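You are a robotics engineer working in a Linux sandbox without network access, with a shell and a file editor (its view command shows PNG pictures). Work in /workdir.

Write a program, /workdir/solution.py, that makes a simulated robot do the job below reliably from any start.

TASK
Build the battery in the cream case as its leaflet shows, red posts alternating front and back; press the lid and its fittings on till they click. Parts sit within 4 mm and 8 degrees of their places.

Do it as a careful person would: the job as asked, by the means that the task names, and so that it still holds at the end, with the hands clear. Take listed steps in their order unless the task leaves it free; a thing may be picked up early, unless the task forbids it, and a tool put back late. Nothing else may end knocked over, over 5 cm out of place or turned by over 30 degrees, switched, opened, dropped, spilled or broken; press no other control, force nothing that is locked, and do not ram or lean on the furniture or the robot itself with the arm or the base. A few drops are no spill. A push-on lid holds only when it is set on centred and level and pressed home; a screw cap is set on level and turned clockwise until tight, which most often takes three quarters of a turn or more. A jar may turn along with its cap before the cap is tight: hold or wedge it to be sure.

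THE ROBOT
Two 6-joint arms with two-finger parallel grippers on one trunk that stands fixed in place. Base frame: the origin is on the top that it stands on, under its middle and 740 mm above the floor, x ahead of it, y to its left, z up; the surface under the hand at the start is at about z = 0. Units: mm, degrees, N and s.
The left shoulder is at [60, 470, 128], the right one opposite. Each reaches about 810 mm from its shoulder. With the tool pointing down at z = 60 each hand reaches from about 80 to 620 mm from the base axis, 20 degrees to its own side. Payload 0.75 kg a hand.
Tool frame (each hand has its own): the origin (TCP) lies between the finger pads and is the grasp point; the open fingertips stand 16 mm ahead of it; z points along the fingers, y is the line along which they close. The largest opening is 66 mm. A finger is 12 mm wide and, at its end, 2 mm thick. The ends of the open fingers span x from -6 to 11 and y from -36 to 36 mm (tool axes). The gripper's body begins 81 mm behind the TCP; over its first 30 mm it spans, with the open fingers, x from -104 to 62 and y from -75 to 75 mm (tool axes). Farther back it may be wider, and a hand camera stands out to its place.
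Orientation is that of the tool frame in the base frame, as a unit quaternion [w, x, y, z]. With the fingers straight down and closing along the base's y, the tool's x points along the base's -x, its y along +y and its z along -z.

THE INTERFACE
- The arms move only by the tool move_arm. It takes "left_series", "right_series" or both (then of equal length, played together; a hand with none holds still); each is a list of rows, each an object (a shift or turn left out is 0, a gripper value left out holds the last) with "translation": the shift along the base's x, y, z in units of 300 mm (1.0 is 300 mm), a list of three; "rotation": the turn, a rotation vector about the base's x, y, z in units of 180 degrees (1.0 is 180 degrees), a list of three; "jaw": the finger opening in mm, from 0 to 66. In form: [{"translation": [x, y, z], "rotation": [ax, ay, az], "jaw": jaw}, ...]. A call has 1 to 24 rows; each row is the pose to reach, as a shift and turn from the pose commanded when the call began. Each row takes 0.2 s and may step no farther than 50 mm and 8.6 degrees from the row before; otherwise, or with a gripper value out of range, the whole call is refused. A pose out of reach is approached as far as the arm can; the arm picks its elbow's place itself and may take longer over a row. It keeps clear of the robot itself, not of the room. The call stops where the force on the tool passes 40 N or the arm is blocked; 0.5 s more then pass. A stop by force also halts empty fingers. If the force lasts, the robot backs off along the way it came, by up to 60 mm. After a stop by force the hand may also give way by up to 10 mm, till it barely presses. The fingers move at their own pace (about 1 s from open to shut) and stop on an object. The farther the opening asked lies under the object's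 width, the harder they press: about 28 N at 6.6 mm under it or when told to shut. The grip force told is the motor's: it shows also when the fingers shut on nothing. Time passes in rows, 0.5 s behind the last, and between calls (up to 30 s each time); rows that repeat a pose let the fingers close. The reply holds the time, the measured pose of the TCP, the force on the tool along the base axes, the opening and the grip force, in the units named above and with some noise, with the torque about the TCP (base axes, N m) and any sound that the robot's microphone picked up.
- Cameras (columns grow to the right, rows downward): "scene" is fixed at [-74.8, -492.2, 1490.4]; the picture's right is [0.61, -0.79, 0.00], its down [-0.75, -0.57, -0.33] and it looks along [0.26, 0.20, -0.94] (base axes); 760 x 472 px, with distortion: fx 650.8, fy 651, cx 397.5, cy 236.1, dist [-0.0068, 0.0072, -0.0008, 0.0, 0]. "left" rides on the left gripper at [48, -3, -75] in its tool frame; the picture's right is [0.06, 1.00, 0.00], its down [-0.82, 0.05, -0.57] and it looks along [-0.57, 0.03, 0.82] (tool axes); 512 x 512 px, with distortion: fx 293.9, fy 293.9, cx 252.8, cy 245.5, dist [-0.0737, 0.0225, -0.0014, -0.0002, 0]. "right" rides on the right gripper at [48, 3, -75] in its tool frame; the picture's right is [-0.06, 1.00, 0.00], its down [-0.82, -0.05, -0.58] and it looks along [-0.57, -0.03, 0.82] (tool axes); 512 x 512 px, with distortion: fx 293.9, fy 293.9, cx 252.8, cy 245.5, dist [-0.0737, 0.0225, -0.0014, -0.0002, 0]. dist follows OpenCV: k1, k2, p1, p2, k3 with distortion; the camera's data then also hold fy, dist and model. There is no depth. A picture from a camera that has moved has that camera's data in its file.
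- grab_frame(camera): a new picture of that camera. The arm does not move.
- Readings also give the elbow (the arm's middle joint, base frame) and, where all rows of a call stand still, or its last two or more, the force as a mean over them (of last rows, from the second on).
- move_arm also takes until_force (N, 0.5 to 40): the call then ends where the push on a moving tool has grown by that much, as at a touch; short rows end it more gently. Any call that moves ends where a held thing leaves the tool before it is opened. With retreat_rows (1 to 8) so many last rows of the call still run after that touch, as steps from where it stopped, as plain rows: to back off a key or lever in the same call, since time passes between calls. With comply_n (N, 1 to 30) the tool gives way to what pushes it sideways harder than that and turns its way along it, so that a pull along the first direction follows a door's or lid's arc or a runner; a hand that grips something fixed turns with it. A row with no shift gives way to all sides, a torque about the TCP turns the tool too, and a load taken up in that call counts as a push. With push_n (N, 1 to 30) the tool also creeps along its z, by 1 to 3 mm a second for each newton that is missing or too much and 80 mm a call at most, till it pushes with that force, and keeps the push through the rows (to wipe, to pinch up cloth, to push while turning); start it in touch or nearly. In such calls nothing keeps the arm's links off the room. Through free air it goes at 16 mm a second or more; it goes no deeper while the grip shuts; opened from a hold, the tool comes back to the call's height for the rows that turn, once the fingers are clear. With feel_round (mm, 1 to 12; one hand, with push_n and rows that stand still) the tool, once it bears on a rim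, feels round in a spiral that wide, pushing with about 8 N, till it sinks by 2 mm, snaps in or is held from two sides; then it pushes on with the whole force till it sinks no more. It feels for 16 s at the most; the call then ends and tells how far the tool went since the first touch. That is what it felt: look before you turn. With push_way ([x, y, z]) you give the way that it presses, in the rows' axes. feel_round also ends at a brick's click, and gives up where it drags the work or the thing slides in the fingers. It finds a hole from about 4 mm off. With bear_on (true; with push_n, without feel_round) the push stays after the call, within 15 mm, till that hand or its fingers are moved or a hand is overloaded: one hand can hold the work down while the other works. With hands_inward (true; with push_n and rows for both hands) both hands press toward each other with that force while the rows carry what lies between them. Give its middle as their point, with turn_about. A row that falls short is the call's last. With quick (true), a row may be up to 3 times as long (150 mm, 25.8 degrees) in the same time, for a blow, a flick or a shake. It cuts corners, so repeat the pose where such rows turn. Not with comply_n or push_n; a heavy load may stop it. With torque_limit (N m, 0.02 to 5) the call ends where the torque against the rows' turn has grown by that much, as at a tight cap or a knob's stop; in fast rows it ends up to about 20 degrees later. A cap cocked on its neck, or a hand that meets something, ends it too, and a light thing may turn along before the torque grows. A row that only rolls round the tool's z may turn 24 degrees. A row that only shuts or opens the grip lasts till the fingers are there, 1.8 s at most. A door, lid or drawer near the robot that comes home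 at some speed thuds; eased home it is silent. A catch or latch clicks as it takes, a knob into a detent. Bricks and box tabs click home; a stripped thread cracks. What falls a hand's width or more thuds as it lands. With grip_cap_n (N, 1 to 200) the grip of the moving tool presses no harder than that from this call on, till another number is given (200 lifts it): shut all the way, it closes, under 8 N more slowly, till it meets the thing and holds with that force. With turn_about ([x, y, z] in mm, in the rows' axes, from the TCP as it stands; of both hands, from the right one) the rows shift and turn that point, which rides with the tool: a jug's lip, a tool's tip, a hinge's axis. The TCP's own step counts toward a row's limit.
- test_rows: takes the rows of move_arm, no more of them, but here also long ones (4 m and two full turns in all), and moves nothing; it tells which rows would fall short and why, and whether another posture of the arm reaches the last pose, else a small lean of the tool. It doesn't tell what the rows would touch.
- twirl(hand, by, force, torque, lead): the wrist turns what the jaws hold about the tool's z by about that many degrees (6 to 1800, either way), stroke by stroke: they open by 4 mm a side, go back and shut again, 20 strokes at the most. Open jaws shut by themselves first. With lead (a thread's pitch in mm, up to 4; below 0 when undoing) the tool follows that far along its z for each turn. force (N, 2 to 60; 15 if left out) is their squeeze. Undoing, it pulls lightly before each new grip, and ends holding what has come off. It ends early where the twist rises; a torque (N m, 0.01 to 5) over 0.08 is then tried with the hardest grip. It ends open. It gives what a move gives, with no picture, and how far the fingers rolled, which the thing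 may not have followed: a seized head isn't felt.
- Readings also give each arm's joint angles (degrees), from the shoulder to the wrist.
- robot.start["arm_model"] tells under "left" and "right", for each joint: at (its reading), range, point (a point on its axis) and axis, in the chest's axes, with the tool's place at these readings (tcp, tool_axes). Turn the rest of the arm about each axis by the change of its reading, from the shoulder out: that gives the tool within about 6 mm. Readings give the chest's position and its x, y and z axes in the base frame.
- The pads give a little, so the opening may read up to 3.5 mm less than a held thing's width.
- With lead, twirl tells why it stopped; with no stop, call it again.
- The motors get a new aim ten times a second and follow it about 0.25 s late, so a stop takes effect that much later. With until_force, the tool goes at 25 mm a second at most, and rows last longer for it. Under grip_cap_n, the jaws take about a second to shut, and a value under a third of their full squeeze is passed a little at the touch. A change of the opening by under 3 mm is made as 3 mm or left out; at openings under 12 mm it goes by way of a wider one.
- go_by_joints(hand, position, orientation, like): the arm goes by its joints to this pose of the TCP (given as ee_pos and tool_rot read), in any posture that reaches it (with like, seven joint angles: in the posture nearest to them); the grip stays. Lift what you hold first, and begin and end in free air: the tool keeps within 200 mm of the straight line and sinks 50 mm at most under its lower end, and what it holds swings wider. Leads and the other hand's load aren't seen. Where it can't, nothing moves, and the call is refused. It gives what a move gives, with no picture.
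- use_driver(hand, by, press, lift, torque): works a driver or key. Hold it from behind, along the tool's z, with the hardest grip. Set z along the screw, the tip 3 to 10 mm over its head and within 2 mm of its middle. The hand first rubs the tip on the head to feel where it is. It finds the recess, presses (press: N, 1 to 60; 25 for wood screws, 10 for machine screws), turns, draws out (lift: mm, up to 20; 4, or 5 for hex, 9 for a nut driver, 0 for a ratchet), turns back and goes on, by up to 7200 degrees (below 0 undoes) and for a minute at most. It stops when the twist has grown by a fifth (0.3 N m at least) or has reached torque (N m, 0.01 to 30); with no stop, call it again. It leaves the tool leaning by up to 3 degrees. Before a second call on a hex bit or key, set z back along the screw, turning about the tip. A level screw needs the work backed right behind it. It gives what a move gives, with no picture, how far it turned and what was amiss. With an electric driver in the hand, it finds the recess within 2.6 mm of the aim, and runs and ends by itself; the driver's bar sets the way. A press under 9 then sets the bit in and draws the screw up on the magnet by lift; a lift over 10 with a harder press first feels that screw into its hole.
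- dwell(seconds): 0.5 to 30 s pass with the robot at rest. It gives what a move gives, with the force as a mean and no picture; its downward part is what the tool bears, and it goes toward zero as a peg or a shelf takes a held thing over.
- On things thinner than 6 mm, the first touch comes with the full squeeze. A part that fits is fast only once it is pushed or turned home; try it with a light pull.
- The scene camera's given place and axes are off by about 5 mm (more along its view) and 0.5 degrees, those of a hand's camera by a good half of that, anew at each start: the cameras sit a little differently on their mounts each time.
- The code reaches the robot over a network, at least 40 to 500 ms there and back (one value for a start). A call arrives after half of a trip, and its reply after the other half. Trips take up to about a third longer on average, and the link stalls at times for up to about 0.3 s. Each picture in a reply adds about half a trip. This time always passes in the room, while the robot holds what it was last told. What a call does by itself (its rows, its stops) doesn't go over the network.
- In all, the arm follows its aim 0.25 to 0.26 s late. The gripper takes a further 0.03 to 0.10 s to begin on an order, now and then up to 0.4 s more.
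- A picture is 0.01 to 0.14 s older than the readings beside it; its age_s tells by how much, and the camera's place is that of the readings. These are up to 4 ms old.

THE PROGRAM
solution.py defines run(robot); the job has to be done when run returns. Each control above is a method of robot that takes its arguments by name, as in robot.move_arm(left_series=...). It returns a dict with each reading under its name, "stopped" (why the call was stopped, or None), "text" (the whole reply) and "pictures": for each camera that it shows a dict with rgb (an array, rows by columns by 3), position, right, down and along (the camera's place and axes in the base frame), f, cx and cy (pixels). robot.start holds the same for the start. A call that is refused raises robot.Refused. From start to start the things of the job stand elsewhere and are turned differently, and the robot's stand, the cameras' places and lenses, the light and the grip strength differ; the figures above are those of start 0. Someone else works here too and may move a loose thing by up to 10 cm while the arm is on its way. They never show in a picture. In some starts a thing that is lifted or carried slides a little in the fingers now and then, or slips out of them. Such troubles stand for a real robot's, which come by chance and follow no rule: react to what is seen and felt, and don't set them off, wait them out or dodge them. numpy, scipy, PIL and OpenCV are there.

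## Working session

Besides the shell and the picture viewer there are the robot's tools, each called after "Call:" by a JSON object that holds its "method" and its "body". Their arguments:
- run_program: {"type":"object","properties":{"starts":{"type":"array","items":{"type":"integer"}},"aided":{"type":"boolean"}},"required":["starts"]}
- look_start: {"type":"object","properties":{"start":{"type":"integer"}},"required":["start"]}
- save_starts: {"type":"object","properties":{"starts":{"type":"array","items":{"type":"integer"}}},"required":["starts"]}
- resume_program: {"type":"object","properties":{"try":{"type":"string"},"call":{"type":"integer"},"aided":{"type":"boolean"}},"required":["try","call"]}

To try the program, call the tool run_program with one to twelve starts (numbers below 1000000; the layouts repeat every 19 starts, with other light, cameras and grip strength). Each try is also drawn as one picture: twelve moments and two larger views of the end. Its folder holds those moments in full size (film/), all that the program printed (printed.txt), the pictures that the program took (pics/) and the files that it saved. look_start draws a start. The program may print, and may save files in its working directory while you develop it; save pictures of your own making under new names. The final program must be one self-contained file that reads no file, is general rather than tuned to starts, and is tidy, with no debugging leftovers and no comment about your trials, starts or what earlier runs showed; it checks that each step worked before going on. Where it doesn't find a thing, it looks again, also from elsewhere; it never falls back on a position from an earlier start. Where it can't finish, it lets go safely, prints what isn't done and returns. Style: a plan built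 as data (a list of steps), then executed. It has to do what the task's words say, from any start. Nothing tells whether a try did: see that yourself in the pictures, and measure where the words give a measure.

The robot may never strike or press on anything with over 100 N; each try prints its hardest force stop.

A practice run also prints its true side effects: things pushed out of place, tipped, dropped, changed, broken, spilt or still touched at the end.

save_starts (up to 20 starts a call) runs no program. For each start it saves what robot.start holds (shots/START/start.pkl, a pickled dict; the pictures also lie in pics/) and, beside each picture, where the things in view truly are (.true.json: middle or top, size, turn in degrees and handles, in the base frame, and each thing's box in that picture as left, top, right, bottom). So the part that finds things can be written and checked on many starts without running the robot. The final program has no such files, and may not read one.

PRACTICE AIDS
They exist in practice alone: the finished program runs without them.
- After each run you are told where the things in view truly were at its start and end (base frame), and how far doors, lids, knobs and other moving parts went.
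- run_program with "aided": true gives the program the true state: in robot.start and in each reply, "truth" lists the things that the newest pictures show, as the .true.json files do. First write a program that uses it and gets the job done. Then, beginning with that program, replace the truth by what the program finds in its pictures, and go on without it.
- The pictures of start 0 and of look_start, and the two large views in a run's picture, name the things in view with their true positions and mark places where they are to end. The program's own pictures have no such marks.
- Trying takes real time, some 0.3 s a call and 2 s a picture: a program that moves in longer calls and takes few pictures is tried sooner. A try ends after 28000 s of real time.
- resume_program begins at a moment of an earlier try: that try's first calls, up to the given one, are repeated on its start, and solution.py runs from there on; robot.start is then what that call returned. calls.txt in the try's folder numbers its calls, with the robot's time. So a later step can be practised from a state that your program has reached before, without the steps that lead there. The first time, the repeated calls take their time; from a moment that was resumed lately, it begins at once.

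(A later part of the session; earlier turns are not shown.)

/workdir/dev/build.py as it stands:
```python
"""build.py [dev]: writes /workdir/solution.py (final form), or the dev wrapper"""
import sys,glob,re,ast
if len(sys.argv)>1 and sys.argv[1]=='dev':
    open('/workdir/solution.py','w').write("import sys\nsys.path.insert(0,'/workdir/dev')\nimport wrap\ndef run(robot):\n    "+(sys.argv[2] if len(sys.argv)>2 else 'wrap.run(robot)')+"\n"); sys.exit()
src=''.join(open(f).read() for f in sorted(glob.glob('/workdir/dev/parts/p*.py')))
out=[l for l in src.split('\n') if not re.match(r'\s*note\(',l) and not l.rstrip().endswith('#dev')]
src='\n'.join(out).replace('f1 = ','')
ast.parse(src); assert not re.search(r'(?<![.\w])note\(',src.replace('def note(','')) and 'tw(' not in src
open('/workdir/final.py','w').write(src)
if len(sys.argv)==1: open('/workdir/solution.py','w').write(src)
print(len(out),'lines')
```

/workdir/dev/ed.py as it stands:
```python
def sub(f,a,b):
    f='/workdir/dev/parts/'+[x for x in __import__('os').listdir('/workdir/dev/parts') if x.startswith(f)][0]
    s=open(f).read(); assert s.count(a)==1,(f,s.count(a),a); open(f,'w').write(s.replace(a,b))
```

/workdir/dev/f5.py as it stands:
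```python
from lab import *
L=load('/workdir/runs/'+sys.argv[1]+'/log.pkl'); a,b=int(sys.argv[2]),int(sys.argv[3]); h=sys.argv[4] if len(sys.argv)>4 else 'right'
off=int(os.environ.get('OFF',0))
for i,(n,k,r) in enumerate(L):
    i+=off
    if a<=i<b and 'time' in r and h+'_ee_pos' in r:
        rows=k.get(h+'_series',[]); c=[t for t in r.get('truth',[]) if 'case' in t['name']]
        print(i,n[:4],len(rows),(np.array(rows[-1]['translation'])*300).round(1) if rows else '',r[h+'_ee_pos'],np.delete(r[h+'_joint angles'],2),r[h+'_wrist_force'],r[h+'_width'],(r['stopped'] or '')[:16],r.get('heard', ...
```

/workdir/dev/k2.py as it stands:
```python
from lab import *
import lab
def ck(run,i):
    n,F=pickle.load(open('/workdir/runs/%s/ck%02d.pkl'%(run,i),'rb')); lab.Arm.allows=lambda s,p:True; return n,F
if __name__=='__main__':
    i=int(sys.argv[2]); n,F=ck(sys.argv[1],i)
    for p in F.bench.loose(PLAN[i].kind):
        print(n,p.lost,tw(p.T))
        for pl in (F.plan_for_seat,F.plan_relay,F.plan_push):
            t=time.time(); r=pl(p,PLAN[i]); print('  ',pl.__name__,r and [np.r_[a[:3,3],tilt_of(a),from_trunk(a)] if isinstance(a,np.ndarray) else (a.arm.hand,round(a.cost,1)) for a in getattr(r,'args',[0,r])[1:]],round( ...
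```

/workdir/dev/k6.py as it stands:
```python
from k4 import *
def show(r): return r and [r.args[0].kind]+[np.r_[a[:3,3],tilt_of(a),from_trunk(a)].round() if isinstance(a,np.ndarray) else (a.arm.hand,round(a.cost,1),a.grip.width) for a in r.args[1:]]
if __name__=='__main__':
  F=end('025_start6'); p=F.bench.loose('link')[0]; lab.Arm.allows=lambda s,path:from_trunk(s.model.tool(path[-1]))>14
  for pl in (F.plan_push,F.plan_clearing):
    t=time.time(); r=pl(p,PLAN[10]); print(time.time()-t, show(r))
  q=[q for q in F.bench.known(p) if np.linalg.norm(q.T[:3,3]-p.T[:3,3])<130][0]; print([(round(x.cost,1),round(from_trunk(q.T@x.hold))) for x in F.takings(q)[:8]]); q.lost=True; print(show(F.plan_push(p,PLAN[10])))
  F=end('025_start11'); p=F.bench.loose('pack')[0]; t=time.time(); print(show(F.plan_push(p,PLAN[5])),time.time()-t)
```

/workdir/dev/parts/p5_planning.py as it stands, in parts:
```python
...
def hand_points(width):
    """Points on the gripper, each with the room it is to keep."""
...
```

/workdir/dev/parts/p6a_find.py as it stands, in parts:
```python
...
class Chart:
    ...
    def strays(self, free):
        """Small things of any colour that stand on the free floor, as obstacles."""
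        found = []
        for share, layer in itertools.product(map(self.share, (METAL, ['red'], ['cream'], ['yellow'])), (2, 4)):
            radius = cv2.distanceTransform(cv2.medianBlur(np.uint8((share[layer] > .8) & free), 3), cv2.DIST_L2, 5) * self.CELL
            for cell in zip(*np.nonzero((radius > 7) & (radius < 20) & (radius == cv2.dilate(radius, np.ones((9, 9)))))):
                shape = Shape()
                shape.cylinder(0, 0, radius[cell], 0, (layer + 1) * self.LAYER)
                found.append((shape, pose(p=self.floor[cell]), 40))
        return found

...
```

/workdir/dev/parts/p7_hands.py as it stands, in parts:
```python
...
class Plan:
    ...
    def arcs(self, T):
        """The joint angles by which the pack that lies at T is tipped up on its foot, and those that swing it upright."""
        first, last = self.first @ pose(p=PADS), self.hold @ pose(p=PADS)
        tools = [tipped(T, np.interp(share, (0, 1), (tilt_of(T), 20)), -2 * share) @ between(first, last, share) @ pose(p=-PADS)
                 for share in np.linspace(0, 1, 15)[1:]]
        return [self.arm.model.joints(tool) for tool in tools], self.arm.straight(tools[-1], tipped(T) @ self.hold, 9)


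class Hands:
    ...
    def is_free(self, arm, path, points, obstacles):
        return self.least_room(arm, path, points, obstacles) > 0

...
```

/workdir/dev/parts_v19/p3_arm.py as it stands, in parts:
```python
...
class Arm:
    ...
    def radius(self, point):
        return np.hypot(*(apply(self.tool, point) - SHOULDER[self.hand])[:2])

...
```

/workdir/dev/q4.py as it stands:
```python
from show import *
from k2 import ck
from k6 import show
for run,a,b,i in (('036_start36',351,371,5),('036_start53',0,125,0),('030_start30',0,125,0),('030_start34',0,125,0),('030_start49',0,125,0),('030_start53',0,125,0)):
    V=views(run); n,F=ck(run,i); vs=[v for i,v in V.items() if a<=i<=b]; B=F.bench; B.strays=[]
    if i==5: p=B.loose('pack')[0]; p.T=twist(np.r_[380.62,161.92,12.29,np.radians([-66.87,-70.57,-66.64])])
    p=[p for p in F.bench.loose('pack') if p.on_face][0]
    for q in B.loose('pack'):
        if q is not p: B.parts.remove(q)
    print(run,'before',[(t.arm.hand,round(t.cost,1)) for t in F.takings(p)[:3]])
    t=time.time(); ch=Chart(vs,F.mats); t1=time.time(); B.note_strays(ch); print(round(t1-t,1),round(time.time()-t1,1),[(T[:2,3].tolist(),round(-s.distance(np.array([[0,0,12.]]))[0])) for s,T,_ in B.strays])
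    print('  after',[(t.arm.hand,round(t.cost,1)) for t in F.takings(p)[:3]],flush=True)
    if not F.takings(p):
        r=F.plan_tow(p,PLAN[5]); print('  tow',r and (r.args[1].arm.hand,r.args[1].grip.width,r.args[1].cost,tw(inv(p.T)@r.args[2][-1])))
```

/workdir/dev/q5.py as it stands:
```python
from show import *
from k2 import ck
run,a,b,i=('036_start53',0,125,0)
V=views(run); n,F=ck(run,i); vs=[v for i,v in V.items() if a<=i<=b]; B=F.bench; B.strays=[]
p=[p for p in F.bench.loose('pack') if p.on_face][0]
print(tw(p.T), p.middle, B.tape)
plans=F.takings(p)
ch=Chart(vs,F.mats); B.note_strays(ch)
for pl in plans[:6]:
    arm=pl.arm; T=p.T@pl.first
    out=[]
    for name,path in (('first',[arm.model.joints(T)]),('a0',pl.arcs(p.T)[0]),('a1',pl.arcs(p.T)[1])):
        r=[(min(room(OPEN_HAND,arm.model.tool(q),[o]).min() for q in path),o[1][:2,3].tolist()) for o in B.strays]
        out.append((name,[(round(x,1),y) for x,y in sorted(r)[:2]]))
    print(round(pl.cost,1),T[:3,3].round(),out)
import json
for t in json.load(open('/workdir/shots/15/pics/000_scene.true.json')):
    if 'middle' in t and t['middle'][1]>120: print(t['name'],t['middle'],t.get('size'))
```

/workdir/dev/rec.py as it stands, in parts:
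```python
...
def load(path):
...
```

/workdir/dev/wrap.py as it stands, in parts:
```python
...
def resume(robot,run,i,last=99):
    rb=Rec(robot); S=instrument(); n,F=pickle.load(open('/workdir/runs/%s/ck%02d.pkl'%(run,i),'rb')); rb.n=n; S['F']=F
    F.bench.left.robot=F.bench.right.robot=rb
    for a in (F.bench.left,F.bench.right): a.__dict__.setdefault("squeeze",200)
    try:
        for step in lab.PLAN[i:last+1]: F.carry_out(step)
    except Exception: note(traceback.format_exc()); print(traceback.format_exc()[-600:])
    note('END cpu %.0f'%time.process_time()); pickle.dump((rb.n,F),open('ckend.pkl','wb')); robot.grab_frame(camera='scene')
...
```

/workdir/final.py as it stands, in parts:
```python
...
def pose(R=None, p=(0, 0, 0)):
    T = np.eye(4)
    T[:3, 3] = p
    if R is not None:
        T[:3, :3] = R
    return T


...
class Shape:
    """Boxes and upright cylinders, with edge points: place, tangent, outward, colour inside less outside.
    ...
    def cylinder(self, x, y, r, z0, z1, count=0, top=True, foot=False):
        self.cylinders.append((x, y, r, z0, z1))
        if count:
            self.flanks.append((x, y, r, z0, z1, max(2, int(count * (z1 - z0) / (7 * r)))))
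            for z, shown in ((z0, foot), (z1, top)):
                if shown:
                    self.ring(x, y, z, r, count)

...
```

```bash
cd /workdir/dev; cat > e100.py <<'E'
from ed import sub
sub('p6a','''            for cell in zip(*np.nonzero((radius > 7) & (radius < 20) & (radius == cv2.dilate(radius, np.ones((9, 9)))))):
                shape = Shape()
                shape.cylinder(0, 0, radius[cell], 0, (layer + 1) * self.LAYER)
                found.append((shape, pose(p=self.floor[cell]), 40))
''','''            while radius.max() > 7:
                cell, shape = np.unravel_index(radius.argmax(), radius.shape), Shape()
                shape.cylinder(0, 0, radius[cell] - 2.5, 0, (layer + 1) * self.LAYER)
                found.append((shape, pose(p=self.floor[cell]), radius[cell] + 30))
                radius[np.linalg.norm(self.floor - self.floor[cell], axis=2) < radius[cell]] = 0
''')
s=open('wrap.py').read()
s=s.replace('''    for a in (F.bench.left,F.bench.right): a.__dict__.setdefault("squeeze",200)
''','''    F.bench.__dict__.setdefault("strays",[])
''')
open('wrap.py','w').write(s)
E
python3 e100.py; timeout 500 python3 q4.py 2>&1 | cut -c1-420 | sed 's/np.float64//g'
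```

```text
036_start36 before [('left', (1.1)), ('left', (1.3)), ('left', (1.4))]
0.8 2.3 [([310.0, 340.0], 6), ([506.0, 204.0], 6), ([506.0, 226.0], 6), ([506.0, 246.0], 6), ([502.0, 264.0], 6), ([272.0, 322.0], 6), ([326.0, 356.0], 6), ([500.0, 282.0], 6), ([296.0, 320.0], 6), ([328.0, 194.0], 6), ([496.0, 294.0], 6), ([308.0, 318.0], 6), ([288.0, 344.0], 6), ([318.0, 318.0], 6), ([284.0, 316.0], 6), ([260.0, 316.0], 5), ([276.0, 336.0], 5), ([308.0, 338.0], 12), ([504.0, 210.0], 12), ([502.0, 2
  after []
  tow ('left', 8, (1.1498623632489497), array([ 1.34, 31.28, 14.95,  0.  , -0.09, -0.28]))
036_start53 before [('left', (0.3)), ('left', (0.5)), ('left', (0.5))]
4.5 1.1 [([320.0, 336.0], 6), ([350.0, 218.0], 6), ([332.0, 332.0], 6), ([306.0, 334.0], 6), ([326.0, 332.0], 12), ([298.0, 332.0], 10), ([310.0, 332.0], 10), ([350.0, 218.0], 7), ([338.0, 250.0], 6), ([344.0, 252.0], 6), ([402.0, 220.0], 5)]
  after []
  tow ('left', 58, (0.07969467738194738), array([ -0.69, -87.05,  50.8 ,  -1.07, -12.22,   9.95]))
030_start30 before [('left', (0.6)), ('left', (0.8)), ('left', (0.9))]
4.6 1.5 [([138.0, 422.0], 6), ([122.0, 402.0], 6), ([130.0, 410.0], 6), ([346.0, 294.0], 6), ([112.0, 390.0], 6), ([106.0, 382.0], 6), ([138.0, 420.0], 12), ([128.0, 408.0], 9), ([118.0, 396.0], 9), ([346.0, 294.0], 7), ([110.0, 386.0], 7), ([104.0, 378.0], 6), ([346.0, 350.0], 6), ([344.0, 350.0], 10)]
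  after [('left', (0.6)), ('left', (0.8)), ('left', (0.9))]
030_start34 before [('left', (0.3)), ('left', (0.5)), ('left', (0.5))]
4.9 1.4 [([318.0, 336.0], 6), ([348.0, 218.0], 6), ([330.0, 334.0], 6), ([298.0, 340.0], 5), ([310.0, 334.0], 12), ([324.0, 334.0], 12), ([348.0, 218.0], 6), ([288.0, 340.0], 6), ([296.0, 340.0], 6), ([340.0, 222.0], 5), ([336.0, 250.0], 6), ([340.0, 250.0], 7), ([400.0, 222.0], 5)]
  after []
  tow ('left', 58, (0.08168520443159336), array([ -0.48, -87.25,  50.35,  -1.04, -12.26,   9.68]))
030_start49 before [('left', (0.6)), ('left', (0.8)), ('left', (0.8))]
3.4 1.1 [([138.0, 420.0], 6), ([128.0, 408.0], 6), ([116.0, 394.0], 6), ([346.0, 294.0], 6), ([140.0, 422.0], 12), ([122.0, 400.0], 10), ([130.0, 410.0], 10), ([114.0, 390.0], 9), ([344.0, 294.0], 6), ([106.0, 382.0], 6), ([346.0, 350.0], 6), ([344.0, 350.0], 10)]
  after [('left', (0.6)), ('left', (0.8)), ('left', (0.8))]
030_start53 before [('left', (0.3)), ('left', (0.5)), ('left', (0.5))]
4.9 1.7 [([330.0, 334.0], 6), ([314.0, 336.0], 6), ([350.0, 218.0], 6), ([302.0, 334.0], 6), ([320.0, 332.0], 12), ([296.0, 332.0], 10), ([350.0, 218.0], 7), ([332.0, 324.0], 6), ([334.0, 336.0], 6), ([338.0, 248.0], 5), ([344.0, 250.0], 7), ([402.0, 220.0], 5)]
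  after []
  tow ('left', 58, (0.07864121194246493), array([ -0.96, -86.2 ,  52.03,  -1.05, -12.27,   9.71]))
```

```bash
cd /workdir/dev; timeout 300 python3 q5.py 2>&1 | sed 's/np.float64//g' | head -3 | cut -c1-400; python3 - <<'E'
import json
for t in json.load(open('/workdir/shots/15/pics/000_scene.true.json'))['things']:
    c=t.get('centre') or t.get('middle') or t.get('top')
    if c and c[1]>120: print(t['name'],c,t.get('size'),t.get('yaw'),t.get('tilt'))
E
python3 show.py 036_start53 296 300 303 306 2>&1 | tail -2; python3 f5.py 036_start53 291 312 left | cut -c1-170
```

```text
[306.43 139.17  18.65 -53.58 -67.98 -80.1 ] [303.55 189.2   29.36] 144.0
0.3 [302. 221.  48.] [('first', [((5.3), [350.0, 218.0]), ((13.9), [350.0, 218.0])]), ('a0', [((-1.5), [350.0, 218.0]), ((6.7), [350.0, 218.0])]), ('a1', [((20.0), [298.0, 332.0]), ((20.0), [306.0, 334.0])])]
0.5 [302. 227.  47.] [('first', [((5.4), [350.0, 218.0]), ((13.9), [350.0, 218.0])]), ('a0', [((-1.5), [350.0, 218.0]), ((6.7), [350.0, 218.0])]), ('a1', [((20.0), [298.0, 332.0]), ((20.0), [306.0, 334.0])])]
plate pack [304.0, 192.0, 29.0] [23.0, 74.0, 104.0] -130.0 78
292 move 0  [301.2, 403.1, 297.3] [ 15.4 -19.3  96.6   0.1 102.6  -4.4] [0.3, 0.1, -1.2] 66.0   
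293 move 11 [   0.6 -182.  -124.1] [302.1, 222.0, 175.7] [ 41.8  -5.8 107.3   7.   72.  -48.6] [0.8, -0.4, 3.6] 66.0   
296 move 3 [ -1.7   6.2 -88.2] [298.5, 228.0, 87.7] [ 42.2  -2.  120.9   6.7  53.3 -49.2] [0.6, -0.5, 2.4] 66.0   
298 move 2 [  2.1  -0.3 -18.6] [300.4, 227.0, 69.0] [ 42.2   0.  122.8   6.9  49.  -49.7] [0.1, -1.5, 3.1] 66.0   
299 move 2 [ -0.8   0.7 -19.9] [299.7, 228.5, 48.9] [ 42.2   2.3 124.4   7.2  45.3 -50.3] [0.4, -1.2, 3.6] 66.0   
300 move 1 [-1.1 -9.1 -0.1] [299.3, 221.2, 46.8] [ 42.8   2.8 124.5   8.2  43.9 -49.6] [-1.8, 2.0, 2.3] 66.0   
301 move 1 [3.9 3.3 5. ] [300.8, 223.1, 46.0] [ 42.8   2.9 124.5   7.2  43.9 -50.2] [2.2, -1.8, -2.7] 66.0   
302 move 1 [-0.4 -0.9  2.3] [301.5, 224.4, 47.2] [ 43.    2.7 124.4   6.2  44.  -49.4] [2.9, -3.7, -3.0] 66.0   
303 move 1 [-1.  -1.4 -1. ] [299.9, 222.0, 48.0] [ 42.7   2.7 124.5   8.1  44.  -51. ] [2.9, -3.0, -3.7] 66.0   
305 move 2 [0. 0. 0.] [300.4, 221.7, 48.5] [ 42.7   2.6 124.5   8.   43.9 -50.6] [3.5, -2.9, 0.6] 60.2   
306 move 15 [  9.5 -60.6  44.5] [308.0, 164.6, 91.4] [ 44.4   3.6 115.2  17.7  47.8 -53.8] [-3.9, 4.5, 1.4] 58.0   
308 move 2 [0. 0. 0.] [308.0, 164.4, 91.5] [ 44.4   3.6 115.2  17.7  47.8 -53.9] [-5.3, 6.4, -3.0] 57.6   
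309 move 5 [ -0.1 -32.2  17.3] [309.5, 131.3, 108.8] [ 53.9  15.2  93.   -0.5  72.  -33.9] [-4.7, 8.3, -6.0] 57.6   
311 move 2 [0. 0. 0.] [310.1, 131.3, 108.9] [ 53.9  15.3  92.7  -0.7  72.3 -33.8] [-4.0, 6.5, -4.5] 57.6   
```

```bash
cd /workdir/dev; python3 show.py 036_start53 295 297 304 307 2>&1 | tail -2
```

```text
(no output)
```

View /tmp/a.png

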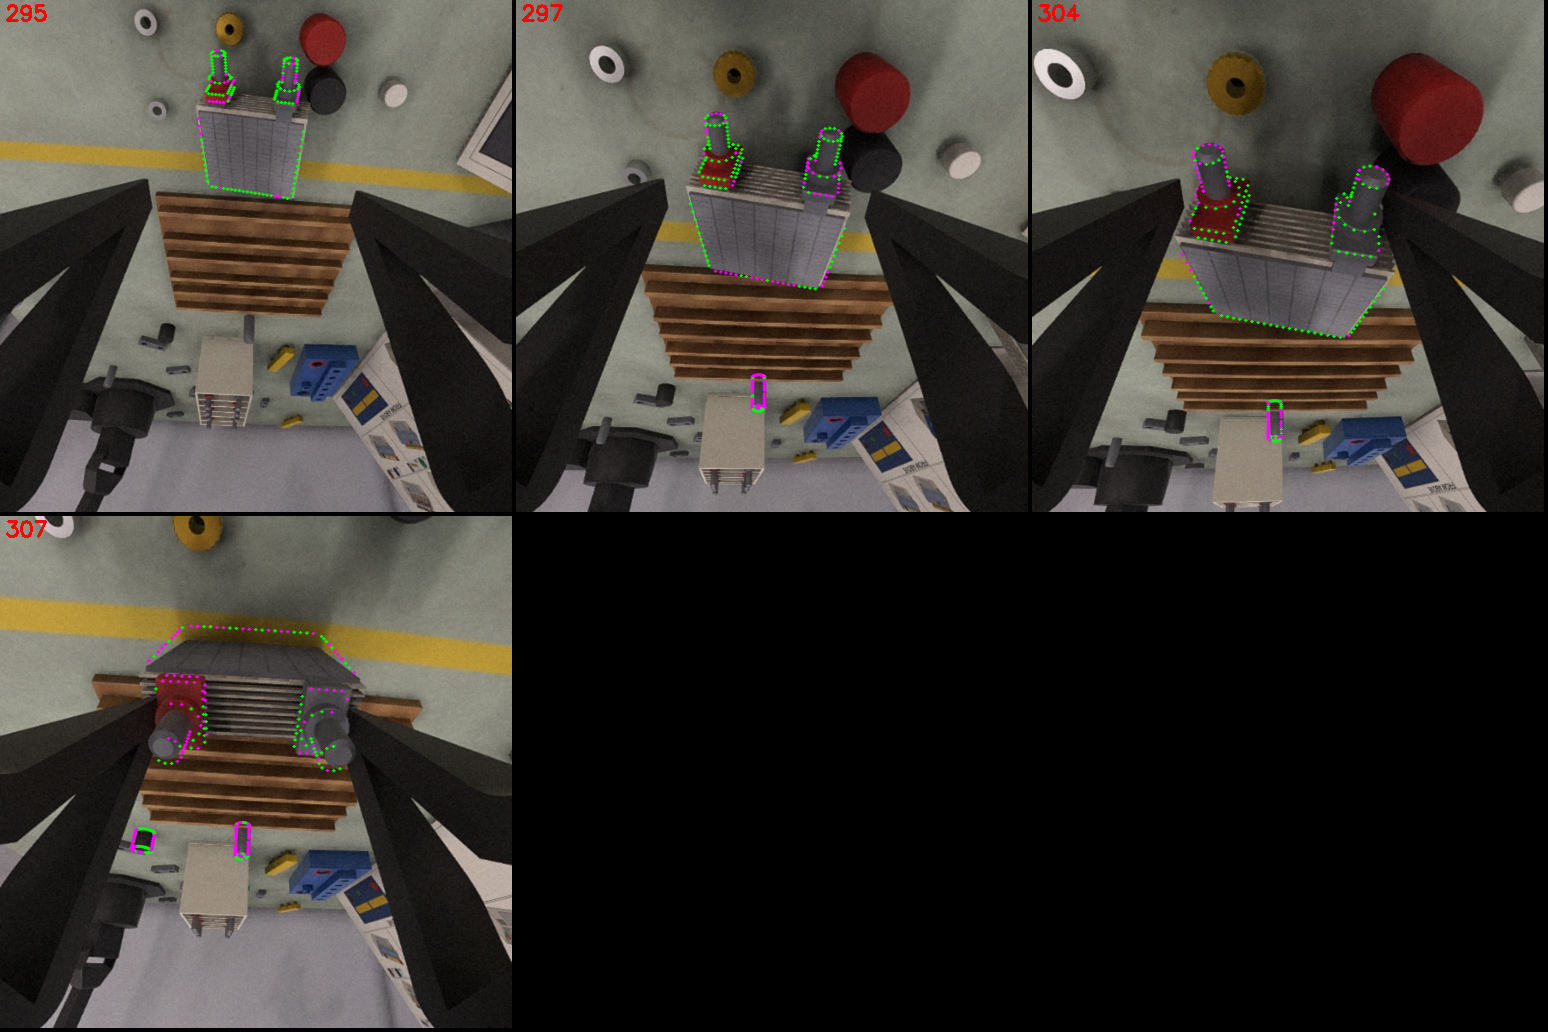

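```bash
cd /workdir/dev; cat > e101.py <<'E'
from ed import sub
sub('p7','''all(self.is_free(arm, arc, OPEN_HAND, obstacles) for arc in plan.arcs(lies))''','''all(self.is_free(arm, arc[1:], hand_points(60), obstacles) for arc in plan.arcs(lies))''')
E
python3 e101.py; timeout 500 python3 q4.py 2>&1 | grep -v "^[0-9]\.[0-9]" | cut -c1-200 | sed 's/np.float64//g'
```

```text
036_start36 before [('left', (1.1)), ('left', (1.3)), ('left', (1.4))]
  after []
  tow ('left', 8, (1.1498623632489497), array([ 1.34, 31.28, 14.95,  0.  , -0.09, -0.28]))
036_start53 before [('left', (0.3)), ('left', (0.5)), ('left', (0.5))]
  after [('left', (0.3)), ('left', (0.5)), ('left', (0.5))]
030_start30 before [('left', (0.6)), ('left', (0.8)), ('left', (0.9))]
  after [('left', (0.6)), ('left', (0.8)), ('left', (0.9))]
030_start34 before [('left', (0.3)), ('left', (0.5)), ('left', (0.5))]
  after [('left', (0.3)), ('left', (0.5)), ('left', (0.5))]
030_start49 before [('left', (0.6)), ('left', (0.8)), ('left', (0.8))]
  after [('left', (0.6)), ('left', (0.8)), ('left', (0.8))]
030_start53 before [('left', (0.3)), ('left', (0.5)), ('left', (0.5))]
  after [('left', (0.3)), ('left', (0.5)), ('left', (0.5))]
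```

```bash
cd /workdir/dev; cp -r parts parts_v37; python3 build.py keep; python3 build.py dev; cat ../solution.py; df -h /workdir | tail -1; du -sh ../runs
```

```text
2250 lines
import sys
sys.path.insert(0,'/workdir/dev')
import wrap
def run(robot):
    wrap.run(robot)
/dev/vda        252G   18G   64G  22% /
17G	../runs
```

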